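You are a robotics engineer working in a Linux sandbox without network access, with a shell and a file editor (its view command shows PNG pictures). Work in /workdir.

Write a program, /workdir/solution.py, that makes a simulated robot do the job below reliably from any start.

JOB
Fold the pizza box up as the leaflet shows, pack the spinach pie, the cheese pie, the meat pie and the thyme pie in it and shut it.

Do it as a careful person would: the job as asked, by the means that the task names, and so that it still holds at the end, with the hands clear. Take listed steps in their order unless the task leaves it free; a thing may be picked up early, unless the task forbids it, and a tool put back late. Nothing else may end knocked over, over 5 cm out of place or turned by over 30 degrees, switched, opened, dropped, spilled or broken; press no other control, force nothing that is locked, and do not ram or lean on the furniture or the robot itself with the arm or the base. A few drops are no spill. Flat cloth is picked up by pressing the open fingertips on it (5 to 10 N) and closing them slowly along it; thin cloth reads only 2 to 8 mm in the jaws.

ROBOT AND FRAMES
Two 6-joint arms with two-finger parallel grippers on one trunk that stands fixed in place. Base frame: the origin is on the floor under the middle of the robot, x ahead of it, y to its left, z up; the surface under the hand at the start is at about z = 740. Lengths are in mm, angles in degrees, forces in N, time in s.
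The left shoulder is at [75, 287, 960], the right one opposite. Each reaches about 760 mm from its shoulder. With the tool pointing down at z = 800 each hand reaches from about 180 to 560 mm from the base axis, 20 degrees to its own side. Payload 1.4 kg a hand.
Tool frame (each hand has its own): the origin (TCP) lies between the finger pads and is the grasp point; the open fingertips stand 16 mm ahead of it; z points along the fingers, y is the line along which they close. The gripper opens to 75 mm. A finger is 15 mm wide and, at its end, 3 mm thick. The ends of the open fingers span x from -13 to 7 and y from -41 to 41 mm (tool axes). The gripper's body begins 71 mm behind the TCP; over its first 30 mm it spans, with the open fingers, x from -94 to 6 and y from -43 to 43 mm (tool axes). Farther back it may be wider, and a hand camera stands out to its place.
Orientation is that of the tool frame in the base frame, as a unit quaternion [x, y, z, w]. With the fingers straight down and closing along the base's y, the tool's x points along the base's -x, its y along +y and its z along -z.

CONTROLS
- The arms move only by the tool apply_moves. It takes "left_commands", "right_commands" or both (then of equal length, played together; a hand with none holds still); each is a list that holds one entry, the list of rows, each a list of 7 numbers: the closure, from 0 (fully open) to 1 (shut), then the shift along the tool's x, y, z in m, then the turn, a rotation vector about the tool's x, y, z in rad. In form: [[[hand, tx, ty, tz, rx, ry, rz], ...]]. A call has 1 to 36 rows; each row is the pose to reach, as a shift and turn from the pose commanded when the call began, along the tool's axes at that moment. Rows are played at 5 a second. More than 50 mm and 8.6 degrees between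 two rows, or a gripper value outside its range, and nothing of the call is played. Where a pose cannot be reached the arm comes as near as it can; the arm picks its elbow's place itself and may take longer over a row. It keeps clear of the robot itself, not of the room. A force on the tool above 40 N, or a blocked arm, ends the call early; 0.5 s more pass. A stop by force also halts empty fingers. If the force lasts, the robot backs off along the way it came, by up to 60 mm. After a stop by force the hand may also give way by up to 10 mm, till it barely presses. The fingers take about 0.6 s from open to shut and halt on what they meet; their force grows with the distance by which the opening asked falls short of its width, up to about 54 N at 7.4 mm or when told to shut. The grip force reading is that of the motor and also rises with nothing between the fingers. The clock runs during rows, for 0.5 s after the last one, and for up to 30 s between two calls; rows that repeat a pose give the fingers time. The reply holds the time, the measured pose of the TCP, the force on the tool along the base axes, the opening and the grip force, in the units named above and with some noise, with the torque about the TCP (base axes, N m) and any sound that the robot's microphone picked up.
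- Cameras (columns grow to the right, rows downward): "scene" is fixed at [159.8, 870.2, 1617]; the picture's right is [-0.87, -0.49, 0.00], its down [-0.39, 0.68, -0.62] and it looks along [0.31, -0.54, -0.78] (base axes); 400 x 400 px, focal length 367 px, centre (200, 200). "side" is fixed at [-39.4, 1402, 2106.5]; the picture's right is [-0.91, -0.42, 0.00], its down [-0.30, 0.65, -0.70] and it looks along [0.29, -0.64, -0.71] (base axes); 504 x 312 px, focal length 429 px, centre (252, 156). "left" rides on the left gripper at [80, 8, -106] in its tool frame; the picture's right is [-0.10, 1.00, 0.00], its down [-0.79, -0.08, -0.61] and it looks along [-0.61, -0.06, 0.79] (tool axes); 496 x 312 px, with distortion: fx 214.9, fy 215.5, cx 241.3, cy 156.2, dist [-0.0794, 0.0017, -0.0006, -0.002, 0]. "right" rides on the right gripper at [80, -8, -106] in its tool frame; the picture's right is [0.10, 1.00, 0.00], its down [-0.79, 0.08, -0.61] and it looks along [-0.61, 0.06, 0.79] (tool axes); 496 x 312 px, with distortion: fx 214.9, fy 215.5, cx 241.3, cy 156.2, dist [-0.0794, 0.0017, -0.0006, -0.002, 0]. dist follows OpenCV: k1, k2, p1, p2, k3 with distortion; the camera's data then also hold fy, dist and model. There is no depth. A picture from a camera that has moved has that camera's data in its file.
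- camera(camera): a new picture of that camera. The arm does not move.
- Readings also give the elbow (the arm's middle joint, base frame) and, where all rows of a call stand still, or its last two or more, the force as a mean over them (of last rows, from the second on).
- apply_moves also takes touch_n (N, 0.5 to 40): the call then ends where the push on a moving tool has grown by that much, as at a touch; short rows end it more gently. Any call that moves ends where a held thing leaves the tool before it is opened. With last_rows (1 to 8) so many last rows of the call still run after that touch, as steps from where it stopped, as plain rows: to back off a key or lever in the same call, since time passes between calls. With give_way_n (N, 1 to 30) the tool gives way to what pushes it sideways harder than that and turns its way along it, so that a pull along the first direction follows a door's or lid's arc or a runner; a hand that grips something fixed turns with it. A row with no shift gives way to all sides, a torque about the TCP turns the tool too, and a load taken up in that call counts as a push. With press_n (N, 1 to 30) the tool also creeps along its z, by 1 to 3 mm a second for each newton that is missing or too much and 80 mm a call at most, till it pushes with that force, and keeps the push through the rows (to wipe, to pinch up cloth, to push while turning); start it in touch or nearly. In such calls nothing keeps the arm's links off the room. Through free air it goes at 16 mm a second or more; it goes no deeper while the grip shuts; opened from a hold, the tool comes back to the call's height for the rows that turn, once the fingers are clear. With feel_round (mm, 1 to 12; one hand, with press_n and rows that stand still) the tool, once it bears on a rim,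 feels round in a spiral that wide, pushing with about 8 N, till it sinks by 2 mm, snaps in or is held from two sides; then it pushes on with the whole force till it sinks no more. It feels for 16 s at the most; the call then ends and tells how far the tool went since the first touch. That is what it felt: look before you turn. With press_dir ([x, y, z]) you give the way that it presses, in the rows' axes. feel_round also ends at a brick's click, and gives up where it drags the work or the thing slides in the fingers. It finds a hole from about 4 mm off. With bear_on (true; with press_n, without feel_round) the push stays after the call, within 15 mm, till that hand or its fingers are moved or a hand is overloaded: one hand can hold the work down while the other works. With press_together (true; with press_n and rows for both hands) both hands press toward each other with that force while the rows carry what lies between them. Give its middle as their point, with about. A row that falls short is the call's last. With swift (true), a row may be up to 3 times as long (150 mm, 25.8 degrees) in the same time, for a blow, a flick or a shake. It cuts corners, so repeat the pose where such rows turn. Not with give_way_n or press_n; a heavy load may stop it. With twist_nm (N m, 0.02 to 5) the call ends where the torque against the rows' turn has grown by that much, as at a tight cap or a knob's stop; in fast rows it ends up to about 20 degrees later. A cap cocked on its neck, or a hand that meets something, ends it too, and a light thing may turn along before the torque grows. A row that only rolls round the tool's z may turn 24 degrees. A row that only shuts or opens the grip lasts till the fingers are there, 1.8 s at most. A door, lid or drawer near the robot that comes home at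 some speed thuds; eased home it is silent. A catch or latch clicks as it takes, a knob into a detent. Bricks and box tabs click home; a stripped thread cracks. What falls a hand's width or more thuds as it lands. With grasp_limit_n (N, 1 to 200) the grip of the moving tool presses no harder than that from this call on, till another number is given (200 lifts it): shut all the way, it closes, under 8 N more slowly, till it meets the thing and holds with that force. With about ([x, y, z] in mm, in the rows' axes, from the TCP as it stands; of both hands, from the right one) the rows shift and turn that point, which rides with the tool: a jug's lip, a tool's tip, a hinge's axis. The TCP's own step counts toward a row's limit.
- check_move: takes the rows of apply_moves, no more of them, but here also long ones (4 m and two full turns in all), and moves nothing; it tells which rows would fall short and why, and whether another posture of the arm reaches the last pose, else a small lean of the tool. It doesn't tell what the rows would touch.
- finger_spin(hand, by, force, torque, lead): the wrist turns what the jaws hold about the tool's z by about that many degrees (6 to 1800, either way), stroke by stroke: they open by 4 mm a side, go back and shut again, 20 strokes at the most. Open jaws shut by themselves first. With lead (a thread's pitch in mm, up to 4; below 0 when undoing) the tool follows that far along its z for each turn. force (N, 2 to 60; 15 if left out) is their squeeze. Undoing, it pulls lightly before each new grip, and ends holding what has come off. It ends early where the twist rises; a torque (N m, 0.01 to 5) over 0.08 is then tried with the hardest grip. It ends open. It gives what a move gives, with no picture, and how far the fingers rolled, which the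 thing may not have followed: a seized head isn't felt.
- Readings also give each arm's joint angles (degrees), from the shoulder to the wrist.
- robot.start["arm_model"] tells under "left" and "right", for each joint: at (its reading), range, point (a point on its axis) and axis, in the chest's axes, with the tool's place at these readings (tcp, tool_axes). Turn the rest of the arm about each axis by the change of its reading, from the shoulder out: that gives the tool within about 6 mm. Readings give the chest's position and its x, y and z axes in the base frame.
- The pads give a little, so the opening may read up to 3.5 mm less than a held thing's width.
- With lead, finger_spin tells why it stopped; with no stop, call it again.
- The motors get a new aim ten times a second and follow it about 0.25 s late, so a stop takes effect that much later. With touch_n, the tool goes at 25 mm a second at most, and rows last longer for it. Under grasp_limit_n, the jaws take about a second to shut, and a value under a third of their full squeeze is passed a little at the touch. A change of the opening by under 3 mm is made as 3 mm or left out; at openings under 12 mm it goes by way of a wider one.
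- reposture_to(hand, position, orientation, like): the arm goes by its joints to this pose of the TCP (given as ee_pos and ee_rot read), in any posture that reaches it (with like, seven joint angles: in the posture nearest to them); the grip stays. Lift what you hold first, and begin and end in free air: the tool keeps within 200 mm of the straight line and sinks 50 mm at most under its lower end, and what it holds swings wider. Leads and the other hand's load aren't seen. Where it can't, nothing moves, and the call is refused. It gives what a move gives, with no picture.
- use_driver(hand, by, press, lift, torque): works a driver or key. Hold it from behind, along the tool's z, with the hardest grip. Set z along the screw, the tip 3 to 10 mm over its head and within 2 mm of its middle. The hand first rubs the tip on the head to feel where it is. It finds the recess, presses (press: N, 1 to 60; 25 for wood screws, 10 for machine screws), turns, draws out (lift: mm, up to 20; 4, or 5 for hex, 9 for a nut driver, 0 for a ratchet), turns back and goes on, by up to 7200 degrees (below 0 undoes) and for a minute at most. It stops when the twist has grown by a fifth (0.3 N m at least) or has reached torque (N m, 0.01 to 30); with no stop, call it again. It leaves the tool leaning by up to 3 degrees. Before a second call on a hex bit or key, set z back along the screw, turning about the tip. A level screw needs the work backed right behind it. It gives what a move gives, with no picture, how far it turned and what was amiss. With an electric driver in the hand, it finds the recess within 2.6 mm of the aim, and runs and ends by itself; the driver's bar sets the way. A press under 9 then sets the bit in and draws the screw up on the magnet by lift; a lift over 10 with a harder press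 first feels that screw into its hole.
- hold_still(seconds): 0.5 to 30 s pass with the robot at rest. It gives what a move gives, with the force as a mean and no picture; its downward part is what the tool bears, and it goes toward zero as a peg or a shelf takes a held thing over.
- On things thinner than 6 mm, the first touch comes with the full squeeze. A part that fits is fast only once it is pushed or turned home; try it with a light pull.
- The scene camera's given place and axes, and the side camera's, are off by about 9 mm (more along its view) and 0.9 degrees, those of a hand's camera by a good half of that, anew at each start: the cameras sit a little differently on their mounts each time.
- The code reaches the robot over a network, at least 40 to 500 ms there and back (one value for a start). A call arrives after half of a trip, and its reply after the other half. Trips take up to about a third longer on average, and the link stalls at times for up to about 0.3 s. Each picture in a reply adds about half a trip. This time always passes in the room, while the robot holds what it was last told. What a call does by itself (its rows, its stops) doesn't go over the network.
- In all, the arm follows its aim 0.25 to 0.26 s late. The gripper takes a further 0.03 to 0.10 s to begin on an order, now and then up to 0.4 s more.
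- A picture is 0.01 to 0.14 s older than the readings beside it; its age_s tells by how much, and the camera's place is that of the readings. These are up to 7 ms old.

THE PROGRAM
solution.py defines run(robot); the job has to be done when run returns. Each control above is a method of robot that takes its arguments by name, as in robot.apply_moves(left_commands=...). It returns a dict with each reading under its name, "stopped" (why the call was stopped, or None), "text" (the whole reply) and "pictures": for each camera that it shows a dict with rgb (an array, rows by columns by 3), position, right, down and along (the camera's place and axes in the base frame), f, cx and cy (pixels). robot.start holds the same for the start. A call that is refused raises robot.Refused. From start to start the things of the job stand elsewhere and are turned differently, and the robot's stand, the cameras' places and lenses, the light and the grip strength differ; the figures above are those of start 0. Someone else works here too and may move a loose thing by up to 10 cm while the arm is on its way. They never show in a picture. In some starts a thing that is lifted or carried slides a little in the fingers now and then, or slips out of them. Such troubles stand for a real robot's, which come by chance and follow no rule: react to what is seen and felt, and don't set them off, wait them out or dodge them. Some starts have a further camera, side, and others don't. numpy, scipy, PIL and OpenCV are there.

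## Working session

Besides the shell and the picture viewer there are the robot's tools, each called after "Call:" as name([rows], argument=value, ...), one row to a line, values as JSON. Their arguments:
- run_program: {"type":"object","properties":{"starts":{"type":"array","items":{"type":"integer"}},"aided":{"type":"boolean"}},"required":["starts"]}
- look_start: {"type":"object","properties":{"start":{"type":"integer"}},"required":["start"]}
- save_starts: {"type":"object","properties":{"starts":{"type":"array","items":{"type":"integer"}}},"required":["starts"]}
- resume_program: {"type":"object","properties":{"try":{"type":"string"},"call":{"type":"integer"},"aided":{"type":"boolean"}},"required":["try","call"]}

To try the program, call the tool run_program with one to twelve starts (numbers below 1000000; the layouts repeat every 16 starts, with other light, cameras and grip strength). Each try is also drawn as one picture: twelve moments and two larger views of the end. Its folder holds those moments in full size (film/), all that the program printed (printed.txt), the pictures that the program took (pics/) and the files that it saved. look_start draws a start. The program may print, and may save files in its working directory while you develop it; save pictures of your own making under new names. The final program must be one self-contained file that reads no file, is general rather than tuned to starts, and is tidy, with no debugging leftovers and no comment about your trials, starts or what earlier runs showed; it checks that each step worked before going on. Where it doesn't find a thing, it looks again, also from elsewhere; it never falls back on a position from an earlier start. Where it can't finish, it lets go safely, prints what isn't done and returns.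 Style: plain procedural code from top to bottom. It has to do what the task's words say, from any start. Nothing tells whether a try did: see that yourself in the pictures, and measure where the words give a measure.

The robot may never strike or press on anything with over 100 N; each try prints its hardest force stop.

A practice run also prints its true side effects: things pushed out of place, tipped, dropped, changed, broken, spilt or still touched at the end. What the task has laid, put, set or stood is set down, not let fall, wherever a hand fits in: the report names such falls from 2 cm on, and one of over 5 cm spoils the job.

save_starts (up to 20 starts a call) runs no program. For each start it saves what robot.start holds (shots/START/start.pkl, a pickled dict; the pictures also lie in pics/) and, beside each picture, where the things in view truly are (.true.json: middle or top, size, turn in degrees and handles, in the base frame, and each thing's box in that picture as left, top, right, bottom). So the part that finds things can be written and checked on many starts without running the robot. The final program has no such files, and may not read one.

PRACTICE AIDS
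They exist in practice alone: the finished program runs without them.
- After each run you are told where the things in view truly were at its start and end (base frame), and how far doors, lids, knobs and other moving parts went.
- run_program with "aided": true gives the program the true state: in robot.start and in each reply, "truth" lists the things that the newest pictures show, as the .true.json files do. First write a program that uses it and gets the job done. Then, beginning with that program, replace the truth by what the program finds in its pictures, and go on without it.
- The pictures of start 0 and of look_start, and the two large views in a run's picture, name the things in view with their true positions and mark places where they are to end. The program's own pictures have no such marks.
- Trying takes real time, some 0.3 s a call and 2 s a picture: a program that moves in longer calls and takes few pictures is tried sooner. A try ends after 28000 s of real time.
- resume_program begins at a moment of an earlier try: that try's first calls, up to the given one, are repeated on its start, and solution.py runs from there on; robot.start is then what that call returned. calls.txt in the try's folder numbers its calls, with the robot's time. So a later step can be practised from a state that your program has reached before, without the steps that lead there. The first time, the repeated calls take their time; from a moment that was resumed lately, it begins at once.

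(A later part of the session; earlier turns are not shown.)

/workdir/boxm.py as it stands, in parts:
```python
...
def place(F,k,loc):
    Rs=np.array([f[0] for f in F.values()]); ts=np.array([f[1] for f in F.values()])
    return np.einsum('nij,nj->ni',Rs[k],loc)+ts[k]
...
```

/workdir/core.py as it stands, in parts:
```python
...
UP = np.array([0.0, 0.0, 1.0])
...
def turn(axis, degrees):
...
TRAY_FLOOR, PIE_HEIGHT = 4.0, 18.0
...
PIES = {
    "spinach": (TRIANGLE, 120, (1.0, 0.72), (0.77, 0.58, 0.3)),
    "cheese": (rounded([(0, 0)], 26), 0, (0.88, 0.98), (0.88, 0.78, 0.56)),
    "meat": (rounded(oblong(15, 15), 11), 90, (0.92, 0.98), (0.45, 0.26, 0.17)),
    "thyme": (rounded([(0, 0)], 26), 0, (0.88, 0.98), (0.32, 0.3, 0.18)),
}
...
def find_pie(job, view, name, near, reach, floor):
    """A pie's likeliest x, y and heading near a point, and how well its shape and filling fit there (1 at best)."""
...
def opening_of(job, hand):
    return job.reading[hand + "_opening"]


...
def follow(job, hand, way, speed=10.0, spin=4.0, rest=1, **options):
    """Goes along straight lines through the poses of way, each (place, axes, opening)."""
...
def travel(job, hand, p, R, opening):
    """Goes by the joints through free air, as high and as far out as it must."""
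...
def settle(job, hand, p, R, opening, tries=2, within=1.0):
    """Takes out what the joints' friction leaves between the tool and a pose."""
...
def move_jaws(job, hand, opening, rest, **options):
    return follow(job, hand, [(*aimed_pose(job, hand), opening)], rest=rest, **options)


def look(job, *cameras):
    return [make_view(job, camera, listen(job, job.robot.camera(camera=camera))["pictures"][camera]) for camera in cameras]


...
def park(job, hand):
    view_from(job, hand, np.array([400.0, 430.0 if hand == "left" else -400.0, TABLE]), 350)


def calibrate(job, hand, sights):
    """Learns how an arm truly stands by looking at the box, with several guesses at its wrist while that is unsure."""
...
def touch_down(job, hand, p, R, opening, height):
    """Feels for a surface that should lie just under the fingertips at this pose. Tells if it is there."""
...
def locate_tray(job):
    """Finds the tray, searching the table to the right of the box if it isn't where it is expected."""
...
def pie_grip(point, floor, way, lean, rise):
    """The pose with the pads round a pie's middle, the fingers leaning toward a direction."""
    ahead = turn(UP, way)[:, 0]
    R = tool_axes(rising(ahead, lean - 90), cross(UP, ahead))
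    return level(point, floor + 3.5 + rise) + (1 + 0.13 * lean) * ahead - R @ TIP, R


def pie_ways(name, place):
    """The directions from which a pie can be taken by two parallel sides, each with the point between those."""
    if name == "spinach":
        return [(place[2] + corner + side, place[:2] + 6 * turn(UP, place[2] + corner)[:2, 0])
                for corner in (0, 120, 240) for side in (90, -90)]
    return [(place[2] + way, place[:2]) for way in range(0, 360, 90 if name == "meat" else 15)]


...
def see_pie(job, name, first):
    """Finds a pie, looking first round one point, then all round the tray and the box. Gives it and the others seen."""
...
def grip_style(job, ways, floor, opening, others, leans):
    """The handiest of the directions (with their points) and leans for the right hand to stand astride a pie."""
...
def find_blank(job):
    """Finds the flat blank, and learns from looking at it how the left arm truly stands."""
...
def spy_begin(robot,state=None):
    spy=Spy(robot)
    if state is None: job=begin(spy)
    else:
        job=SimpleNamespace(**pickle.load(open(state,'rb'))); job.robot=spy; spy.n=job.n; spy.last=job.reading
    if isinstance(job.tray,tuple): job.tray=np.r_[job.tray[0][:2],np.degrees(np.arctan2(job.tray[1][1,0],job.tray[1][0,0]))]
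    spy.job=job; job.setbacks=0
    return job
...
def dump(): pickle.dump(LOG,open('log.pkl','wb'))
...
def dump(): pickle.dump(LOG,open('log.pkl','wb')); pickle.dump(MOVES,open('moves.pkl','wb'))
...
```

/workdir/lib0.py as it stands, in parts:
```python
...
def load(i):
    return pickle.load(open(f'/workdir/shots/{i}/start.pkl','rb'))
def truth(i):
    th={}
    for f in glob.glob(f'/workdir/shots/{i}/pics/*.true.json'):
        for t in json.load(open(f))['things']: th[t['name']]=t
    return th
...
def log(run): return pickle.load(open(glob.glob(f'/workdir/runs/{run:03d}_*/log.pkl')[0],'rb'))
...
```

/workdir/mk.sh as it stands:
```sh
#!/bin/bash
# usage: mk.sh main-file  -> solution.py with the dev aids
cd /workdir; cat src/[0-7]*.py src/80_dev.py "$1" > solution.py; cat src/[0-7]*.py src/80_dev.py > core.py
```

```bash
cd /workdir
cp -r src bak/src_run72; cat src/60_pies.py
```

```text
# ---------------------------------------------------------------- the tray

def see_tray(job, near, reach, distance=290):
    """Looks for the tray with the right hand's camera. Tells if it is seen."""
    if not view_from(job, "right", level(near, 0), distance):
        return False
    place, score = find_tray(job, look(job, "right")[0], np.asarray(near, float), reach)
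    if score > 0.42:
        job.tray = place
    return score > 0.42


def locate_tray(job):
    """Finds the tray, searching the table to the right of the box if it isn't where it is expected."""
    spots = [(x, y) for y in (-150, -300, -20) for x in (420, 600)]
    if job.tray is None:
        place, score = find_tray(job, look(job, "scene")[0], np.array([480.0, -200.0]), 300)
        first = [place[:2]] if score > 0.35 else []
    else:
        first = [job.tray[:2]]
    for spot in first + spots:
        if see_tray(job, spot, 200, 350) and see_tray(job, job.tray[:2], 50):
            if not job.tray_touched:
                job.tray_home = job.tray.copy()
            return
    raise Failed("the tray is not to be found")


def rim_grip(place, style, rise):
    """The pose with the jaws astride one of the tray's four rims."""
    quarter, side, lean, back = style
    out = turn(UP, place[2] + quarter)[:, 0]
    ahead = side * cross(out, UP)
    R = tool_axes(rising(ahead, lean - 90), side * out)
    return level(place, TRAY_FLOOR + 2.5 + rise) + (94 if quarter % 180 else 84) * out - back * ahead - R @ TIP, R


def slide_tray(job, goal):
    """Slides the tray by its rim to a place."""
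    hand = "right"
    for _ in range(4):
        goal[2] = job.tray[2] + (goal[2] - job.tray[2] + 90) % 180 - 90
        if np.linalg.norm((goal - job.tray) * (1, 1, 1.5)) < 16:
            return
        way = np.degrees(np.arctan2(*(goal - job.tray)[1::-1])) - job.tray[2]
        quarters = sorted((0, 90, 180, 270), key=lambda quarter: -abs(np.cos(np.radians(quarter - way))))
        styles = [(quarter, side, lean, back) for back in (0, 55) for lean in (0, 12, 24, 34, 42)
                  for quarter in quarters for side in (1, -1)]
        style = choose(job, hand, styles, lambda style: [(*rim_grip(place, style, rise), 24)
                                                         for place in (job.tray, goal) for rise in (70, 0)], 14)
        if style is None:
            raise Failed("the tray's rim is out of reach")
        travel(job, hand, *rim_grip(job.tray, style, 110), 75)
        place, score = find_tray(job, look(job, hand)[0], job.tray[:2], 30)
        LOGP('   slide', style, goal, place, '%.2f' % score)
        place[2] = job.tray[2] + (place[2] - job.tray[2] + 90) % 180 - 90
        if score > 0.3 and abs(place[2] - job.tray[2]) < 8:
            start, job.tray, job.tray_touched = place, place, True
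            follow(job, hand, [(*rim_grip(start, style, 30), 24)], speed=14, grasp_limit_n=200)
            touch_down(job, hand, *rim_grip(start, style, 0), 24, 3)
            follow(job, hand, [(*rim_grip(start, style, 1), 24)], rest=0)
            settle(job, hand, *rim_grip(start, style, 0), 24, within=1.5)
            move_jaws(job, hand, 0, 5)
            if 0.5 < opening_of(job, hand) < 8:
                follow(job, hand, [(*rim_grip(start + share * (goal - start), style, 3), 0)
                                   for share in np.linspace(0, 1, 5)], speed=8, spin=2)
                settle(job, hand, *rim_grip(goal, style, 1), 0, within=3)
                job.tray = goal.copy()
            move_jaws(job, hand, 22, 3)
            follow(job, hand, [(*rim_grip(job.tray, style, 70), 22)])
        locate_tray(job)
    raise Failed("the tray does not slide to its place")


def clear_tray(job):
    """Slides the tray, if need be, out of the way of the box's front and well within reach."""
    x = max(FRONT_PLACE[0], job.table_edge + 60)
    front = placed(panel_frames(np.r_[x, FRONT_PLACE[1:], np.zeros(14)]), EDGE_PANEL, EDGE_POINT)[EDGE_PANEL >= NAMES.index("front")]

    def trouble(place):
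        reach = np.linalg.norm(place[:2] - job.arm["right"].points[0][:2])
        crowding = max(0, 35 - from_tray(place, front)) + max(0, 20 - from_tray(place, level((x, FRONT_PLACE[1] - 160), 0)))
        return np.linalg.norm(place - job.tray) + 6 * crowding + 6 * max(0, reach - 550)

    places = [job.tray + (dx, dy, 0) for dx in range(-150, 41, 10) for dy in range(-240, 41, 10)]
    places = [place for place in places if min(job.tray[0], job.table_edge + 120) <= place[0] <= max(job.tray[0], job.far_limit - 130)]
    goal = min(places, key=trouble)
    felt = job.tray[1] + (TRAY @ turn(UP, job.tray[2])[:2, :2].T)[:, 1].min() + 10
    while goal[1] - 75 < felt and tap(job, "right", level((min(goal[0], 480), felt - 32), 0)):
        felt -= 32
    goal = min((place for place in places if place[1] - 75 >= felt), key=trouble)
    LOGP('tray', job.tray, 'felt', felt, 'goal', goal)
    if np.linalg.norm(goal - job.tray) > 24:
        slide_tray(job, goal)


def push_box(job, length):
    """Pushes the box back by its front wall."""
    def pose_at(style, v, height):
        R = heading(job) @ turn(UP, -style[1]) @ tool_axes(rising(np.array([0, 1, 0]), style[0] - 90), (-1, 0, 0))
        return at(job, 0, v, height) - R @ TIP, R, 0

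    path = [(-125, 85), (-125, 25), (length - 106, 25), (length - 125, 25), (length - 135, 85)]
    style = choose(job, "right", [(lean, swing) for lean in (30, 40) for swing in (0, 20, 35)],
                   lambda style: [pose_at(style, *place) for place in path[:2]] + [pose_at(style, path[2][0], 110)], 12)
    if style is None:
        raise Failed("the front wall is out of reach")
    travel(job, "right", *pose_at(style, *path[0]))
    recheck(job, "right")
    follow(job, "right", [pose_at(style, *place) for place in path[1:]], speed=7)
    for index, value in enumerate(at(job, 0, length, 0)[:2]):
        loosen(job, index, 10, value)
    unsettle(job, 0, 6)
    look_at_lid(job)


def return_tray(job):
    """Puts the tray back where it stood."""
    if not job.tray_touched:
        return
    locate_tray(job)
    if np.linalg.norm(job.tray[:2] - job.tray_home[:2]) < 16 and abs((job.tray[2] - job.tray_home[2] + 90) % 180 - 90) < 10:
        return
    box = placed(panel_frames(job.x[BOX]), EDGE_PANEL, EDGE_POINT)
    length = next((length for length in range(0, 400, 5) if from_tray(job.tray_home, box + length * heading(job)[:, 1]) > 22), 0)
    if length:
        push_box(job, length + 8)
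    slide_tray(job, job.tray_home.copy())


# ---------------------------------------------------------------- the pies

GENTLE = 1.6
# A crust stands out by so much less on the box's card than on the tray.
ON_CARD = 0.14
SLOTS = [(30, 34), (-42, 34), (30, -38), (-42, -38)]
SLOTS += [(u, v) for u in (-55, -25, 10, 50) for v in (-52, -10, 25, 58)]


def floor_at(job, point):
    """The height of what a pie at this point stands on."""
    if from_tray(job.tray, level(point, 0)) == 0:
        return TRAY_FLOOR
    return 2 * HALF_CARD if from_card(panel_frames(job.x[BOX]), level(point, HALF_CARD)) == 0 else 0.0


def in_box(job, point):
    return np.abs((point[:2] - job.x[:2]) @ heading(job)[:2, :2]).max() < 62


def pie_grip(point, floor, way, lean, rise):
    """The pose with the pads round a pie's middle, the fingers leaning toward a direction."""
    ahead = turn(UP, way)[:, 0]
    R = tool_axes(rising(ahead, lean - 90), cross(UP, ahead))
    return level(point, floor + 3.5 + rise) + (1 + 0.13 * lean) * ahead - R @ TIP, R


def pie_ways(name, place):
    """The directions from which a pie can be taken by two parallel sides, each with the point between those."""
    if name == "spinach":
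        return [(place[2] + corner + side, place[:2] + 6 * turn(UP, place[2] + corner)[:2, 0])
                for corner in (0, 120, 240) for side in (90, -90)]
    return [(place[2] + way, place[:2]) for way in range(0, 360, 90 if name == "meat" else 15)]


def packed_places(job):
    return [at(job, *spot, 0)[:2] for spot in job.packed.values()]


def see_pie(job, name, first):
    """Finds a pie, looking first round one point, then all round the tray and the box. Gives it and the others seen."""
    tray, box = job.tray[:2], job.x[:2]
    spots = [first, tray, box, (tray + box) / 2] + [tray + step for step in ((0, -120), (-120, 0), (120, 0), (0, 120))]
    for sure, spot in [(sure, spot) for sure in (0.56, 0.42) for spot in spots]:
        if not view_from(job, "right", level(spot, 0), 290):
            continue
        view = look(job, "right")[0]
        found = {each: find_pie(job, view, each, spot, 130, floor_at(job, spot)) for each in PIES}
        place, score = found.pop(name)
        LOGP('   see', name, spot, '%.2f' % score, place, when=score < 0.56)
        if score <= sure and spot is first and in_box(job, first):
            place, score = find_pie(job, view, name, first, 18, 2 * HALF_CARD)
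            score += 0.15
        if 0.2 < score <= sure - ON_CARD * in_box(job, place) and view_from(job, "right", level(place, 0), 230):
            place, score = find_pie(job, look(job, "right")[0], name, place[:2], 25, floor_at(job, place))
            LOGP('   closer %.2f' % score, place)
        if score > sure - ON_CARD * in_box(job, place) and all(np.linalg.norm(place[:2] - other) > 30 for other in packed_places(job)):
            return place, [other[:2] for other, fit in found.values() if fit > 0.42]
    raise Failed("the %s pie is not to be found" % name)


def beyond_rim(place, half, points):
    """How far points lie outside an oblong; below 0 they are inside it."""
    out = np.abs((points - place[:2]) @ turn(UP, place[2])[:2, :2]) - half
    return np.linalg.norm(np.maximum(out, 0), axis=-1) + np.minimum(out.max(-1), 0)


def finger_room(job, way, point, lean, opening, others):
    """The room that the open fingers have round a point, to other pies, to the tray's rim and to the box's walls."""
    def fingers(*lengthwise):
        return np.array([turn(UP, way)[:2, :2] @ (x, side * (opening / 2 + 4)) for x in lengthwise for side in (1, -1)]) + point

    rooms = [np.linalg.norm(fingers(-14, 0, 10) - other, axis=1).min() - 29 for other in others]
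    for place, half, height in ((job.tray, (85, 95), 14), (job.x[:3], (95, 98), 55)):
        ends = fingers(-8 - height * np.tan(np.radians(lean)), 0, 4 + height * np.tan(np.radians(42 - lean)))
        rooms.append((np.sign(beyond_rim(place, half, point)) * beyond_rim(place, half, ends)).min() - 3)
    return min(rooms)


def grip_style(job, ways, floor, opening, others, leans):
    """The handiest of the directions (with their points) and leans for the right hand to stand astride a pie."""
    def awkwardness(style):
        way, point, lean = style
        away = point - job.arm["right"].points[0][:2]
        askew = abs((way - np.degrees(np.arctan2(away[1], away[0])) + 180) % 360 - 180)
        return 0.4 * askew + abs(lean - leans[0]) + 12 * max(0, 7 - finger_room(job, *style, opening, others))

    styles = sorted([(way, point, lean) for way, point in ways for lean in leans], key=awkwardness)
    return choose(job, "right", styles[:60], lambda style: [(*pie_grip(style[1], floor, style[0], style[2], rise), opening)
                                                            for rise in (70, 0)], 6)


def slot_style(job, opening, lean):
    """A free place in the box, and how the hand stands there, leaning as nearly by so much as may be."""
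    others = packed_places(job)
    leans = [lean] + [each for each in (0, 8, 16, 22, 28, 34) if each != lean]
    for slot in SLOTS:
        point = at(job, *slot, 0)[:2]
        if all(np.linalg.norm(point - other) > 63 for other in others):
            ways = [(job.x[2] + way, point) for way in range(-30, 121, 15)]
            if style := grip_style(job, ways, 2 * HALF_CARD, opening, others, leans):
                return style
    raise Failed("no free place in the box is in reach")


def close_gently(job, width):
    """Shuts the right jaws step by step round a pie of about this width, till they press lightly. Gives their setting."""
    for opening in width + 3.2 * np.arange(3, -4, -1):
        move_jaws(job, "right", opening, 3)
        if job.reading["right_grip_force"] > GENTLE:
            break
    return opening


def carry_pie(job, name, place, others, missed):
    """Takes a pie gently, not from a direction that has missed it, and sets it down in the box. Gives where it should now be."""
    hand, floor = "right", floor_at(job, place)
    wide, width = (74, 54.5) if name == "spinach" else (68, 48.6)
    lean = slot_style(job, wide - 5, 10)[2]
    ways, leans = pie_ways(name, place), [lean, 0, 8, 16, 22, 28, 34, 40]
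    untried = [option for option in ways if all(abs((option[0] - way + 90) % 180 - 90) > 25 for way in missed)]
    style = grip_style(job, untried, floor, wide, others, leans) or grip_style(job, ways, floor, wide, others, leans)
    if style is None:
        raise Failed("the %s pie is out of reach" % name)
    way, point, lean = style
    slot_way, slot, slot_lean = slot_style(job, wide - 5, lean)
    travel(job, hand, *pie_grip(point, floor, way, lean, 70), 75)
    seen, score = find_pie(job, look(job, hand)[0], name, place[:2], 25, floor)
    LOGP(name, 'take %.0f %d' % (way, lean), seen - place, '%.2f' % score, 'put %.0f %d' % (slot_way, slot_lean), to_box(job, level(slot, 0))[:2])
    if score < 0.38:
        return place[:2]
    way, point = min(pie_ways(name, seen if PIES[name][1] else np.r_[seen[:2], way]), key=lambda option: abs((option[0] - way + 180) % 360 - 180))
    follow(job, hand, [(*pie_grip(point, floor, way, lean, 26), wide)], speed=12, grasp_limit_n=200)
    settle(job, hand, *pie_grip(point, floor, way, lean, 26), wide, within=1.5)
    grip = pie_grip(point, floor, way, lean, 0)
    touch_down(job, hand, *grip, wide, floor + 0.5 + 4 * np.sin(np.radians(lean)))
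    follow(job, hand, [(grip[0] + UP, grip[1], wide)], rest=0)
    settle(job, hand, *grip, wide, within=1.5)
    snug = close_gently(job, width)
    LOGP('   gripped', opening_of(job, hand), job.reading['right_grip_force'])
    follow(job, hand, [(*pie_grip(point, floor, way, lean, 14), snug)], speed=5, rest=4)
    LOGP('   lifted', opening_of(job, hand), job.reading['right_grip_force'])
    if opening_of(job, hand) > width + 9 or job.reading["right_grip_force"] < 0.7:
        follow(job, hand, [(*pie_grip(point, floor, way, lean, 4), snug)], speed=5)
        move_jaws(job, hand, wide, 5)
        follow(job, hand, [(*pie_grip(point, floor, way, lean, 70), wide)])
        missed.append(way)
        job.tray_touched = True
        return point
    slot_way, low = way + (slot_way - way + 180) % 360 - 180, 1.5 + 26 * abs(np.sin(np.radians(slot_lean - lean)))
    path = [pie_grip(point, floor, way, lean, 30)]
    for share in np.linspace(0, 1, 13):
        spot = point + share * (slot - point)
        from_box = np.linalg.norm(np.maximum(np.abs((spot - job.x[:2]) @ heading(job)[:2, :2]) - 104, 0))
        path.append(pie_grip(spot, floor, way + share * (slot_way - way), lean + share * (slot_lean - lean), np.interp(from_box, (55, 110), (66, 30))))
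    down = pie_grip(slot, 2 * HALF_CARD, slot_way, slot_lean, low)
    stopped = follow(job, hand, [(*step, snug) for step in path], speed=11)
    LOGP('   held', opening_of(job, hand), job.reading['right_grip_force'])
    if stopped and "left the tool" in stopped:
        nudge(job, hand, 15 * UP)
        return pose(job, hand)[0][:2]
    if stopped:
        follow(job, hand, [(*path[-1], snug)])
    settle(job, hand, *path[-1], snug, tries=1, within=2)
    nudge(job, hand, down[0] + 6 * UP - path[-1][0])
    settle(job, hand, *down, snug, within=1.5)
    move_jaws(job, hand, wide - 5, 5)
    nudge(job, hand, 66 * UP)
    return slot


def pack_pie(job, name):
    """Carries a pie over till it is seen to lie well inside the box."""
    if name in job.packed:
        return
    locate_tray(job)
    spot, missed = job.tray[:2], []
    for attempt in range(7):
        unsettle(job, 1.5, 0.3)
        observe(job, "scene")
        place, others = see_pie(job, name, spot)
        if in_box(job, place):
            job.packed[name] = (place[:2] - job.x[:2]) @ heading(job)[:2, :2]
            LOGP('   packed', to_box(job, level(place, 0))[:2], [(t['centre'], t['tilt']) for t in [job.robot.truth.get(name + ' pie')] if t])
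            return
        if attempt:
            locate_tray(job)
        spot = carry_pie(job, name, place, others, missed)
    raise Failed("the %s pie does not get into the box" % name)
```

```bash
cd /workdir; for s in 84 88 91 93; do echo "== $s"; sed -n '/raise the back wall est/,/pack the pies est/p' runs/072_start$s/log.txt | grep -vE "T:  \||kept|back wall est" | cut -c1-210; done
```

```text
== 84
spinach take 26 28 [ 1.  1. -4.] 0.72 put 52 28 [30. 34.]
   touch -0.3
   #839 row 1 (right hand): the held thing left the tool
   gripped 49.1 3.9
   lifted 52.1 1.0
   held 51.9 0.0
   see spinach [415.4 153.6] -0.15 [313.4 267.6  72. ]
spinach take 30 28 [  0.   1. 116.] 0.79 put 52 28 [30. 34.]
   touch -1.1
   gripped 50.7 2.8
   lifted 50.5 2.8
   held 50.5 3.0
   packed [34.3 26.4] []
cheese take 15 16 [0. 3. 0.] 0.85 put 52 16 [-42.  34.]
   touch -2.5
   gripped 42.8 2.8
   lifted 44.7 2.2
   held 44.7 2.4
   packed [-41.8  32.4] []
meat take 16 16 [ 0. -1.  4.] 0.91 put 52 16 [ 30. -38.]
   touch -2.8
   gripped 47.2 1.7
   lifted 47.2 1.9
   held 47.2 2.1
   see meat [423.5  82. ] 0.51 [424.5  77.   40. ]
   packed [ 30.5 -43.1] []
thyme take 0 10 [-1.  1.  0.] 0.80 put 52 10 [-42. -38.]
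   touch -2.0
   #1066 row 4 (right hand): the held thing left the tool
   gripped 44.2 4.2
   lifted 45.2 1.1
   held 45.2 1.1
   packed [-42.  -39.1] []
#1086 pack the pies est [388.8 116.    7.2] fs=92 ns=91 ffe=87 nfe=87 fbe=85 nbe=88 front=91 top=84 inner=95 back=30 lid=-4 fw=92 nw=92 flap=86 sh 0.99
== 88
spinach take 10 28 [-1.  1.  8.] 0.75 put 53 28 [30. 34.]
   touch -1.3
   gripped 49.7 2.8
   lifted 49.7 3.0
   held 49.7 2.4
   packed [32.2 29.5] []
cheese take 0 16 [-1.  0.  0.] 0.85 put 53 16 [-42.  34.]
   touch -2.1
   #1118 row 2 (right hand): the held thing left the tool
   gripped 44.2 2.6
   lifted 44.4 3.1
   held 44.4 3.0
   packed [-43.4  33.4] []
meat take 310 16 [1. 5. 4.] 0.89 put 53 16 [ 30. -38.]
   touch -2.2
   gripped 44.4 3.8
   lifted 44.4 3.8
   held 44.4 2.9
   see meat [419.7  81.4] 0.49 [415.7  76.4  52. ]
   packed [ 25.3 -42.7] []
thyme take 0 10 [1. 0. 0.] 0.83 put 53 10 [-42. -38.]
   touch -2.6
   #1240 row 2 (right hand): the held thing left the tool
   gripped 39.6 3.2
   lifted 39.6 3.5
   held 39.6 3.8
   packed [-43.6 -42.3] []
#1264 pack the pies est [385.2 115.2   7.6] fs=91 ns=91 ffe=87 nfe=86 fbe=85 nbe=86 front=91 top=84 inner=95 back=29 lid=-4 fw=86 nw=93 flap=88 sh 1.00
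== 91
spinach take 86 28 [ 2. -3. -4.] 0.70 put 52 28 [30. 34.]
   touch 0.6
   #987 row 4 (right hand): the held thing left the tool
   gripped 47.0 2.7
   lifted 47.0 2.9
   held 47.0 2.8
   packed [34.6 27.3] []
cheese take 30 22 [-2.  2.  0.] 0.88 put 82 22 [-42.  34.]
   touch -2.5
   #1042 row 3 (right hand): the held thing left the tool
   gripped 46.6 3.0
   lifted 48.5 0.0
cheese take 75 22 [ 0. -2.  0.] 0.90 put 82 22 [-42.  34.]
   touch -2.0
   gripped 46.2 2.5
   lifted 46.2 1.6
   held 46.2 2.3
   packed [-42.6  33.5] []
meat take 76 16 [ 3.  2. -8.] 0.45 put 51 16 [ 30. -38.]
   touch -3.4
   gripped 44.4 4.5
   lifted 44.4 4.4
   held 44.4 4.1
   see meat [427.3  85.3] 0.55 [426.3  81.3  52. ]
   packed [ 28.6 -41.8] []
   see thyme [ 498. -224.] 0.42 [ 447. -254.    0.]
   closer 0.54 [ 446. -255.    0.]
   see thyme [ 498. -224.] 0.50 [ 447. -254.    0.]
   closer 0.45 [ 446. -255.    0.]
   see thyme [393.1 119.5] 0.32 [316.1 231.5   0. ]
   closer 0.11 [316.1 227.5   0. ]
   see thyme [445.5 -52.3] 0.09 [517.5  71.7   0. ]
   see thyme [ 498. -344.] 0.51 [ 449. -255.    0.]
   closer 0.52 [ 446. -254.    0.]
thyme take 0 10 [-1. -5.  0.] 0.63 put 51 10 [-42. -38.]
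   touch -2.7
   gripped 41.4 2.9
   lifted 41.4 2.2
   held 41.4 2.6
   packed [-42.  -39.1] []
#1252 pack the pies est [392.9 119.5   6.5] fs=93 ns=90 ffe=87 nfe=86 fbe=86 nbe=88 front=91 top=84 inner=95 back=20 lid=3 fw=93 nw=91 flap=86 sh 1.00
== 93
spinach take -70 28 [-1. -3.  4.] 0.76 put 53 28 [30. 34.]
   touch 0.5
   gripped 53.4 2.0
   lifted 53.4 1.3
   held 53.4 1.0
   see spinach [403.9 156.8] 0.46 [407.9 154.8  20. ]
   packed [33.5 31.3] []
cheese take 0 34 [ 1. -1.  0.] 0.76 put 53 16 [-42.  34.]
   touch -0.6
   #1042 row 2 (right hand): the held thing left the tool
   gripped 47.3 1.7
   lifted 47.3 1.5
   held 47.3 1.3
   packed [-44.5  29.8] []
meat take 16 16 [ 2. -1.  0.] 0.92 put 53 16 [ 30. -38.]
   touch -2.2
   gripped 47.3 1.8
   lifted 47.3 1.6
   held 47.3 1.4
   see meat [415.   85.3] 0.46 [415.   79.3  36. ]
   packed [ 29.1 -43.9] []
thyme take 330 10 [1. 2. 0.] 0.84 put 53 10 [-42. -38.]
   touch -3.1
   #1152 row 3 (right hand): the held thing left the tool
   #1154 row 3 (right hand): the held thing left the tool
   #1156 row 3 (right hand): the held thing left the tool
   gripped 42.0 3.3
   lifted 42.0 2.5
   held 42.0 3.2
   packed [-43.4 -41. ] []
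#1176 pack the pies est [379.8 118.3   8.5] fs=91 ns=91 ffe=88 nfe=87 fbe=85 nbe=85 front=91 top=84 inner=95 back=30 lid=-5 fw=90 nw=90 flap=88 sh 0.99
```

```bash
cd /workdir; ls runs/072_start84 | grep -v state_; grep -i -n "pie\|broke" runs/072_start84/calls.txt runs/072_start84/printed.txt | head -5; sed -n '1060,1068p' runs/072_start84/calls.txt | cut -c1-200; cat > t_grip.py <<'E'
import pickle,numpy as np,sys
np.set_printoptions(precision=1,suppress=True,linewidth=200)
run,s,n0,n1=sys.argv[1],*map(int,sys.argv[2:5])
M=pickle.load(open(f'/workdir/runs/{run}_start{s}/moves.pkl','rb'))
for m in M:
    if n0<=m['n']<=n1:
        r=m['read']; h=m['hand']; print(' ',m['n'],h[0],np.array(r[h+'_ee_pos']),np.array(r.get(h+'_mean force',r[h+'_wrist_force'])),'op',r[h+'_opening'],'gf',r[h+'_grip_force'],(m['stop'] or '')[:60])
E
python3 t_grip.py 072 84 1044 1076; echo; python3 t_grip.py 072 88 1218 1248; echo; python3 t_grip.py 072 93 1134 1164
```

```text
calls.txt
film
film.png
log.pkl
log.txt
moves.pkl
pics
printed.txt
solution.py
1060 1335.8 s apply_moves
1061 1336.0 s check_move
1062 1337.5 s apply_moves
1063 1337.7 s check_move
1064 1339.4 s apply_moves
1065 1339.6 s check_move
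1066 1341.9 s apply_moves
1067 1342.1 s check_move
1068 1344.2 s apply_moves
  1044 r [ 379.2 -250.4  789.2] [-1.4 -0.2  0.3] op 68.0 gf 0.0 
  1046 r [ 381.7 -250.3  773.5] [ 0.5 -1.3  0.6] op 68.0 gf 0.1 
  1048 r [ 379.7 -250.6  771.5] [ 0.2 -0.4  1.1] op 68.0 gf 0.0 
  1050 r [ 380.1 -250.6  762. ] [-0.9 -0.4  2.7] op 68.0 gf 0.1 
  1052 r [ 380.1 -250.8  761.6] [ 0.4 -0.1  4.8] op 68.0 gf 0.1 
  1054 r [ 377.8 -250.7  762.2] [ 1.3 -0.7 -0.2] op 68.0 gf 0.0 
  1056 r [ 379.8 -251.5  764. ] [2.1 0.3 0.1] op 68.0 gf 0.0 
  1058 r [ 379.7 -251.2  763.9] [ 0.5 -0.1 -0.5] op 58.0 gf 0.2 
  1060 r [ 379.7 -251.2  763.9] [ 0.4 -0.  -0.5] op 55.0 gf 0.0 
  1062 r [ 379.7 -251.2  763.9] [ 0.2 -0.1  0. ] op 52.1 gf 0.1 
  1064 r [ 379.8 -251.2  764. ] [0.2 0.1 0.1] op 49.1 gf 0.8 
  1066 r [ 380.1 -250.7  763.7] [0.3 0.1 0.1] op 44.2 gf 4.2 stopped in row 4 (right hand): the held thing left the tool;
  1068 r [ 377.1 -250.4  774.6] [-0.1 -0.1 -0.7] op 45.2 gf 1.1 
  1072 r [350.1  92.7 833.4] [1.1 1.  0.5] op 45.2 gf 1.1 
  1074 r [350.2  94.  776. ] [-0.3  0.1 -0.2] op 45.2 gf 0.6 
  1076 r [349.1  93.6 766.4] [ 0.1 -0.1 -0.5] op 45.2 gf 0.8 

  1218 r [ 428.4 -298.3  773. ] [-0.3 -0.1 -0.4] op 68.4 gf 0.1 
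  1220 r [ 426.4 -298.4  769.4] [-0.8  0.2  0.6] op 68.4 gf 0.1 
  1222 r [ 426.3 -298.8  759.5] [-1.4 -0.1  2.5] op 68.4 gf 0.1 
  1224 r [ 426.3 -298.4  759.4] [-0.8 -0.7  4.7] op 68.4 gf 0.1 
  1226 r [ 424.2 -298.5  760.3] [0.6 0.6 0.1] op 68.4 gf 0.1 
  1228 r [ 427.  -298.5  762.2] [-0.3 -0.4 -0.3] op 68.4 gf 0.0 
  1230 r [ 427.1 -298.4  762.2] [ 0.5  0.  -0.3] op 58.6 gf 0.1 
  1232 r [ 427.1 -298.3  762.2] [ 0.5  0.1 -0.5] op 54.5 gf 0.1 
  1234 r [ 427.2 -298.2  762.3] [ 0.3 -0.1 -0.2] op 51.6 gf 0.6 
  1236 r [ 427.  -298.6  762.3] [ 0.6 -0.1 -0.1] op 48.5 gf 1.0 
  1238 r [ 427.1 -298.2  762.3] [ 0.4  0.1 -0.2] op 45.6 gf 1.0 
  1240 r [ 427.6 -297.3  762.1] [ 0.5 -0.3 -0.1] op 42.5 gf 0.2 stopped in row 2 (right hand): the held thing left the tool;
  1242 r [ 427.7 -297.7  762.2] [ 0.2 -0.3 -0.1] op 39.6 gf 3.2 
  1244 r [ 424.1 -298.4  772.4] [ 0.2  0.2 -0.8] op 39.6 gf 3.5 
  1248 r [348.7  73.1 834.1] [-0.5 -0.3 -0.9] op 39.6 gf 3.8 

  1134 r [ 458.3 -246.8  777.5] [ 0.1 -0.1  0.7] op 68.0 gf 0.1 
  1136 r [ 457.3 -245.9  773.4] [1.3 0.1 0.5] op 68.0 gf 0.0 
  1138 r [ 457.3 -246.4  763.1] [-0.3  0.1  1.6] op 68.0 gf 0.1 
  1140 r [ 457.3 -246.1  762.6] [-0.4  0.4  4.8] op 68.0 gf 0.0 
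  1142 r [ 454.8 -247.1  764.2] [ 1.  -0.4 -0.6] op 68.0 gf 0.1 
  1144 r [ 457.1 -246.1  765.3] [ 1.  -1.4  0.1] op 68.0 gf 0.0 
  1146 r [ 457.1 -246.3  765.4] [ 0.4  0.  -0.2] op 58.0 gf 0.0 
  1148 r [ 457.1 -246.5  765.4] [ 0.3  0.  -0.5] op 54.9 gf 0.1 
  1150 r [ 457.1 -246.6  765.4] [ 0.2 -0.1 -0. ] op 52.1 gf 0.2 
  1152 r [ 458.3 -246.5  766.6] [ 0.3 -0.1  0.1] op 49.0 gf 0.9 stopped in row 3 (right hand): the held thing left the tool;
  1154 r [ 458.3 -245.6  766.5] [-0.5  0.   0.6] op 45.2 gf 0.0 stopped in row 3 (right hand): the held thing left the tool;
  1156 r [ 458.2 -246.1  766.2] [-0.2 -0.1 -0. ] op 42.0 gf 3.3 stopped in row 3 (right hand): the held thing left the tool;
  1158 r [ 454.3 -247.1  774.9] [-0.4 -0.1 -0.9] op 42.0 gf 2.5 
  1162 r [354.9  93.7 837.6] [-0.5 -1.8 -0.1] op 42.0 gf 3.2 
  1164 r [355.1  95.2 779.5] [-0.4  0.2  0.1] op 42.0 gf 3.5 
```

```bash
cd /workdir; python3 - <<'E'
import lib0,pickle,glob,re,numpy as np
T=lib0.truth(4)
for n,t in T.items():
    if 'pie' in n: print(n,{k:v for k,v in t.items() if k not in('box','name')})
for d in sorted(glob.glob('runs/07[12]_start*')):
    L=open(d+'/log.txt').read(); M=pickle.load(open(d+'/moves.pkl','rb'))
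    out=[]
    for m in re.finditer(r'\n(\w+) take (\S+) (\d+).*?gripped (\S+) (\S+)',L,re.S):
        out.append('%s%s %s/%s%s'%(m[1][0],m[3],m[4],m[5],'L'*m[0].count('left the tool')))
    print(d[5:],*out,sep=' | ')
E
```

```text
spinach pie {'centre': [414.0, -330.0, 754.0], 'size': [67.0, 58.0, 20.0], 'yaw': 28.0, 'tilt': 0, 'foot_top_z': [744.0, 763.0]}
cheese pie {'centre': [451.0, -221.0, 753.0], 'size': [52.0, 52.0, 18.0], 'yaw': -160.0, 'tilt': 0, 'foot_top_z': [744.0, 761.0]}
meat pie {'centre': [487.0, -303.0, 753.0], 'size': [52.0, 52.0, 18.0], 'yaw': 19.0, 'tilt': 0, 'foot_top_z': [744.0, 762.0]}
thyme pie {'centre': [380.0, -252.0, 753.0], 'size': [52.0, 52.0, 18.0], 'yaw': 32.0, 'tilt': 0, 'foot_top_z': [744.0, 761.0]}
071_start48
071_start49 | s28 54.0/2.0 | c22 44.8/2.9LL | m22 48.1/1.7 | t10 44.8/3.7LL
071_start52 | s28 50.8/2.9 | c16 44.7/3.6LL | m16 48.1/1.9 | t10 47.4/2.2L
071_start53 | s28 50.8/1.7 | c16 44.6/3.2L | m16 48.1/1.9 | t10 45.2/3.9LL
071_start54 | s22 53.8/1.9L | c10 44.9/3.1LL | m0 45.6/2.6LL | t16 44.5/2.1L
071_start55 | s28 50.6/2.3L | c16 45.6/2.9LL | m16 45.4/3.1LL | t16 44.9/3.4LL
071_start57 | s28 51.6/2.3 | c16 44.7/3.1LL | m16 47.3/4.7 | m16 44.7/2.6 | t10 49.0/11.0
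071_start62 | s28 53.4/1.8 | c16 47.6/1.8L | m16 39.1/0.0 | m16 45.1/3.7 | t10 45.1/2.8LL
071_start66 | s28 51.1/2.3L | c16 45.1/1.8LL | m16 44.8/3.3 | t10 47.4/2.0
071_start72 | s34 51.1/2.8LL | c16 48.4/1.7L | m16 44.9/3.6L | t10 45.6/2.7LL
071_start74 | s28 50.3/3.1 | c34 44.0/2.6 | m22 44.8/3.5 | t22 44.0/2.9L
071_start77 | s28 51.4/2.9L | c28 45.8/2.2L | m16 45.5/3.1L | t10 45.5/3.1LL
072_start80 | s22 53.4/1.8 | c16 47.4/2.1L | m16 44.9/3.1 | t10 45.0/3.4LL
072_start81 | s28 50.8/2.4L | c22 45.4/2.5LL | m22 44.8/3.5L | t10 45.6/3.0LL
072_start83 | s28 53.2/2.0 | c28 44.1/3.5L | m34 47.5/1.7 | t10 47.5/1.8L
072_start84 | s28 49.1/3.9L | s28 50.7/2.8 | c16 42.8/2.8 | m16 47.2/1.7 | t10 44.2/4.2L
072_start85
072_start87 | s28 50.2/3.0 | c16 47.4/1.8L | m16 45.4/3.1LL | t10 47.4/2.0L
072_start88 | s28 49.7/2.8 | c16 44.2/2.6L | m16 44.4/3.8 | t10 39.6/3.2L
072_start90 | s28 53.3/1.9 | c34 44.8/2.7LL | m22 47.3/1.7 | t22 47.3/1.9
072_start91 | s28 47.0/2.7L | c22 46.6/3.0L | c22 46.2/2.5 | m16 44.4/4.5 | t10 41.4/2.9
072_start92 | s28 51.3/2.3LL | c16 44.8/3.3LL | m16 45.6/2.7LL | t10 45.4/2.5LL
072_start93 | s28 53.4/2.0 | c34 47.3/1.7L | m16 47.3/1.8 | t10 42.0/3.3LLL
072_start95 | s28 50.5/2.9 | c22 45.4/2.6LL | m22 44.3/2.2L | t10 44.8/2.4LL
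```

```bash
cd /workdir; grep -n -B3 -A12 "grasp_limit_n=GENTLE\|GENTLE" bak/src_run63/60_pies.py | grep -n "GENTLE\|move_jaws\|gripped" | cut -c1-170; python3 - <<'E'
import pickle,glob,re,numpy as np
for d in sorted(glob.glob('runs/063_start*')):
    L=open(d+'/log.txt').read()
    out=[]
    for m in re.finditer(r'\n(\w+) take (\S+) (\d+).*?gripped (\S+) (\S+).*?held (\S+) (\S+)',L,re.S):
        out.append('%s %s/%s>%s/%s%s'%(m[1][0],m[4],m[5],m[6],m[7],'L'*m[0].count('left the tool')))
    if out: print(d[5:],*out,sep=' | ')
E
python3 t_grip.py 072 92 900 930 | cut -c1-150; cat ec.py | head -30
```

```text
4:133:GENTLE = 2.6
21:243:    follow(job, hand, [(*pie_grip(point, floor, way, lean, 26), wide)], speed=12, grasp_limit_n=GENTLE)
27:249-    move_jaws(job, hand, snug, 10)
28:250-    LOGP('   gripped', opening_of(job, hand), job.reading['right_grip_force'])
063_start49 | s 53.4/2.4>53.4/2.4 | c 45.6/2.3>45.8/2.7L | m 44.6/3.4>44.6/3.7L | t 45.6/3.1>45.6/2.5
063_start51 | s 49.1/3.1>49.1/3.9L | c 46.5/1.9>46.5/1.9 | m 45.4/2.7>45.4/2.7 | t 46.6/1.7>46.6/2.1
063_start52 | s 49.6/3.5>49.7/4.3L | c 45.6/2.5>45.6/2.8 | m 45.5/2.6>45.5/2.9 | t 47.5/1.7>47.5/1.9
063_start53 | s 48.4/3.9>48.4/4.3L | c 45.7/3.0>45.7/2.8 | m 46.3/2.9>46.3/1.7 | t 46.3/2.3>46.3/2.1
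063_start54 | s 53.0/1.7>50.3/2.6 | c 46.4/2.2>46.4/1.8 | m 44.1/3.3>44.1/3.2L | t 43.3/6.2>45.2/0.7L
063_start55 | s 50.9/3.1>50.9/2.4 | c 46.3/2.1>46.3/2.7
063_start59 | s 52.9/1.8>52.9/2.5 | c 45.6/2.7>45.6/2.4 | m 45.6/3.1>45.6/2.9 | t 47.5/1.2>47.5/1.7
063_start60 | s 50.4/4.1>50.4/3.3 | c 44.9/2.7>44.9/3.2L | m 45.6/3.0>45.6/2.4 | t 46.2/2.1>46.2/2.3
063_start62 | s 50.1/3.2>50.1/3.5L | c 44.9/0.1>45.1/1.1L | m 45.1/3.2>45.1/3.4L | t 45.5/2.8>45.5/2.8
063_start63 | s 52.5/1.9>52.5/1.9 | c 46.6/2.1>46.6/2.4 | m 47.0/1.7>47.0/2.4 | t 46.6/2.3>46.6/1.9
  900 r [ 348.7 -360.3  910.5] [ 1.2 -0.2 -0.3] op 74.8 gf 0.0 
  903 r [ 213.5 -244.9  971.7] [ 1.  -0.1  0.3] op 74.8 gf 0.1 
  906 r [ 304.8 -206.4  833. ] [ 1.1  0.1 -0.5] op 74.8 gf 0.0 
  910 r [ 300.1 -208.4  912.8] [-0.9 -0.3  0.3] op 74.8 gf 0.0 
  913 r [ 294.6 -249.4  965.3] [0.4 0.4 0.5] op 74.8 gf 0.1 
  916 r [ 342.8 -240.3  913.8] [-1.2 -0.4 -0.3] op 74.8 gf 0.0 
  919 r [ 365.8 -201.4  832.4] [ 1.4  0.3 -0.2] op 74.8 gf 0.0 
  922 r [ 365.2 -197.   791.4] [0.3 0.2 1.1] op 67.8 gf 0.0 
  924 r [ 364.7 -196.6  787. ] [-0.3 -0.5  0.4] op 67.8 gf 0.1 
  926 r [ 365.7 -196.3  772.2] [-0.4  1.3  1.7] op 67.8 gf 0.0 
  928 r [ 364.3 -197.1  770.6] [ 0.2  0.  -0.1] op 67.8 gf 0.0 
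  930 r [ 364.2 -196.9  759.8] [-0.4 -0.5  2.2] op 67.8 gf 0.1 
import sys
def TT(job,tag):
    T=dict(w.split('=') for w in all_truth(job,('scene','right')).split('|')[0].split())
    p,R=pose(job,'right'); B=heading(job)
    tip=to_box(job,p+R@(TIP+(0,np.sign(R[:,1]@B[:,1])*opening_of(job,'right')/2,0)))
    print('#%d %s tip %.0f %.0f F %s op %.0f'%(job.robot.n,tag,tip[1]+101.6,tip[2]-1.5,np.round(force_on(job,'right')@B).astype(int)[1:],opening_of(job,'right')),' '.join(f'{k}={T[k]}' for k in 'front top inner ns fs'.split() if k in T))
def roll_through(job, style, stages):
    for k,(a,b) in enumerate(zip(stages,stages[1:])):
        way=[]
        for step in between(a,b):
            p, R, force, point = rolling_pose(job, style, step)
            way.append((*bearing(job, "right", p, R, force, point), step.opening))
        follow(job, "right", way, speed=14, spin=5, rest=0, sliding=True, grasp_limit_n=200)
        if b.tip[0]>5 and 30<b.tip[1]<60: TT(job,'%d,%d'%tuple(b.tip))

def run(robot):
    job=resumed(robot)
    shift_box(job, FRONT_PLACE)
    hold = clamp_side(job)
    style=roll_front(job, hold)
    latch_front(job, style)
    dump()
```

```bash
cd /workdir; cat > ep.py <<'E'
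def pie_truth(job,name):
    for cam in('right','scene'):
        look(job,cam)
        for t in job.robot.cam.get('truth') or []:
            if t['name']==name+' pie': return t
def approach(job,name):
    hand='right'; place,others=see_pie(job,name,job.tray[:2]); floor=TRAY_FLOOR
    wide=74 if name=='spinach' else 68
    way,point,lean=grip_style(job,pie_ways(name,place),floor,wide,others,[10,0,8,16,22,28,34,40])
    travel(job, hand, *pie_grip(point, floor, way, lean, 70), 75)
    seen, score = find_pie(job, look(job, hand)[0], name, place[:2], 25, floor)
    way, point = min(pie_ways(name, seen if PIES[name][1] else np.r_[seen[:2], way]), key=lambda option: abs((option[0] - way + 180) % 360 - 180))
    follow(job, hand, [(*pie_grip(point, floor, way, lean, 26), wide)], speed=12, grasp_limit_n=200)
    settle(job, hand, *pie_grip(point, floor, way, lean, 26), wide, within=1.5)
    grip = pie_grip(point, floor, way, lean, 0)
    touch_down(job, hand, *grip, wide, floor + 0.5 + 4 * np.sin(np.radians(lean)))
    follow(job, hand, [(grip[0] + UP, grip[1], wide)], rest=0)
    settle(job, hand, *grip, wide, within=1.5)
    return way,grip,wide
def step(job,o,rest=3,**k):
    s=move_jaws(job,'right',o,rest,**k)
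    return '%.1f/%.1f%s'%(opening_of(job,'right'),job.reading['right_grip_force'],'L' if s else '')
def run(robot):
    out=sys.stdout; sys.stdout=open('log.txt','w',buffering=1); res=[]
    job=spy_begin(robot); find_blank(job); park(job,'left')
    calibrate(job, "right", [(0, -150, 330, 0, 0), (0, -170, 280, 40, 10)]); locate_tray(job)
    kind=int(round(robot.start['truth'][0]['centre'][0]))
    for name in ('thyme','cheese','meat','spinach'):
        way,grip,wide=approach(job,name); t0=pie_truth(job,name); o=[]
        w=54.5 if name=='spinach' else 48.6
        plan=PLAN(job,name,w)
        for item in plan:
            if item=='T':
                t=pie_truth(job,name); d=(np.array(t['centre'])-t0['centre'])@turn(UP,way); o.append('[%.0f %.0f %.0f y%.0f t%s s%s]'%(*d,t['yaw']-t0['yaw'],t['tilt'],t['size'][0]))
            elif isinstance(item,tuple): o.append('lim%.1f:'%item[1]+step(job,item[0],item[2],grasp_limit_n=item[1]))
            else: o.append(step(job,item))
        step(job,wide,5,grasp_limit_n=200); follow(job,'right',[(grip[0]+70*UP,grip[1],wide)])
        res.append(name+' '+' '.join(o))
    dump(); sys.stdout=out; print('\n'.join(res))
def PLAN(job,name,w):
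    S=lambda a,b:list(w+3.2*np.arange(a,b+(1 if b>a else -1),1 if b>a else -1))
    if job.tray[0]>420 and job.tray[1]<-250:   # position steps
        last={'thyme':-1,'cheese':-2,'meat':-3,'spinach':-2}[name]
        return S(3,last)+['T']+S(last+1,3)+S(2,last)+['T']
    lim={'thyme':1,'cheese':2,'meat':3,'spinach':4}[name]
    return [w+10,(0,lim,12),'T',(0,lim,5),(w+10,lim,4),(0,lim,12),'T']
E
./mk.sh ep.py
```

```text
(no output)
```

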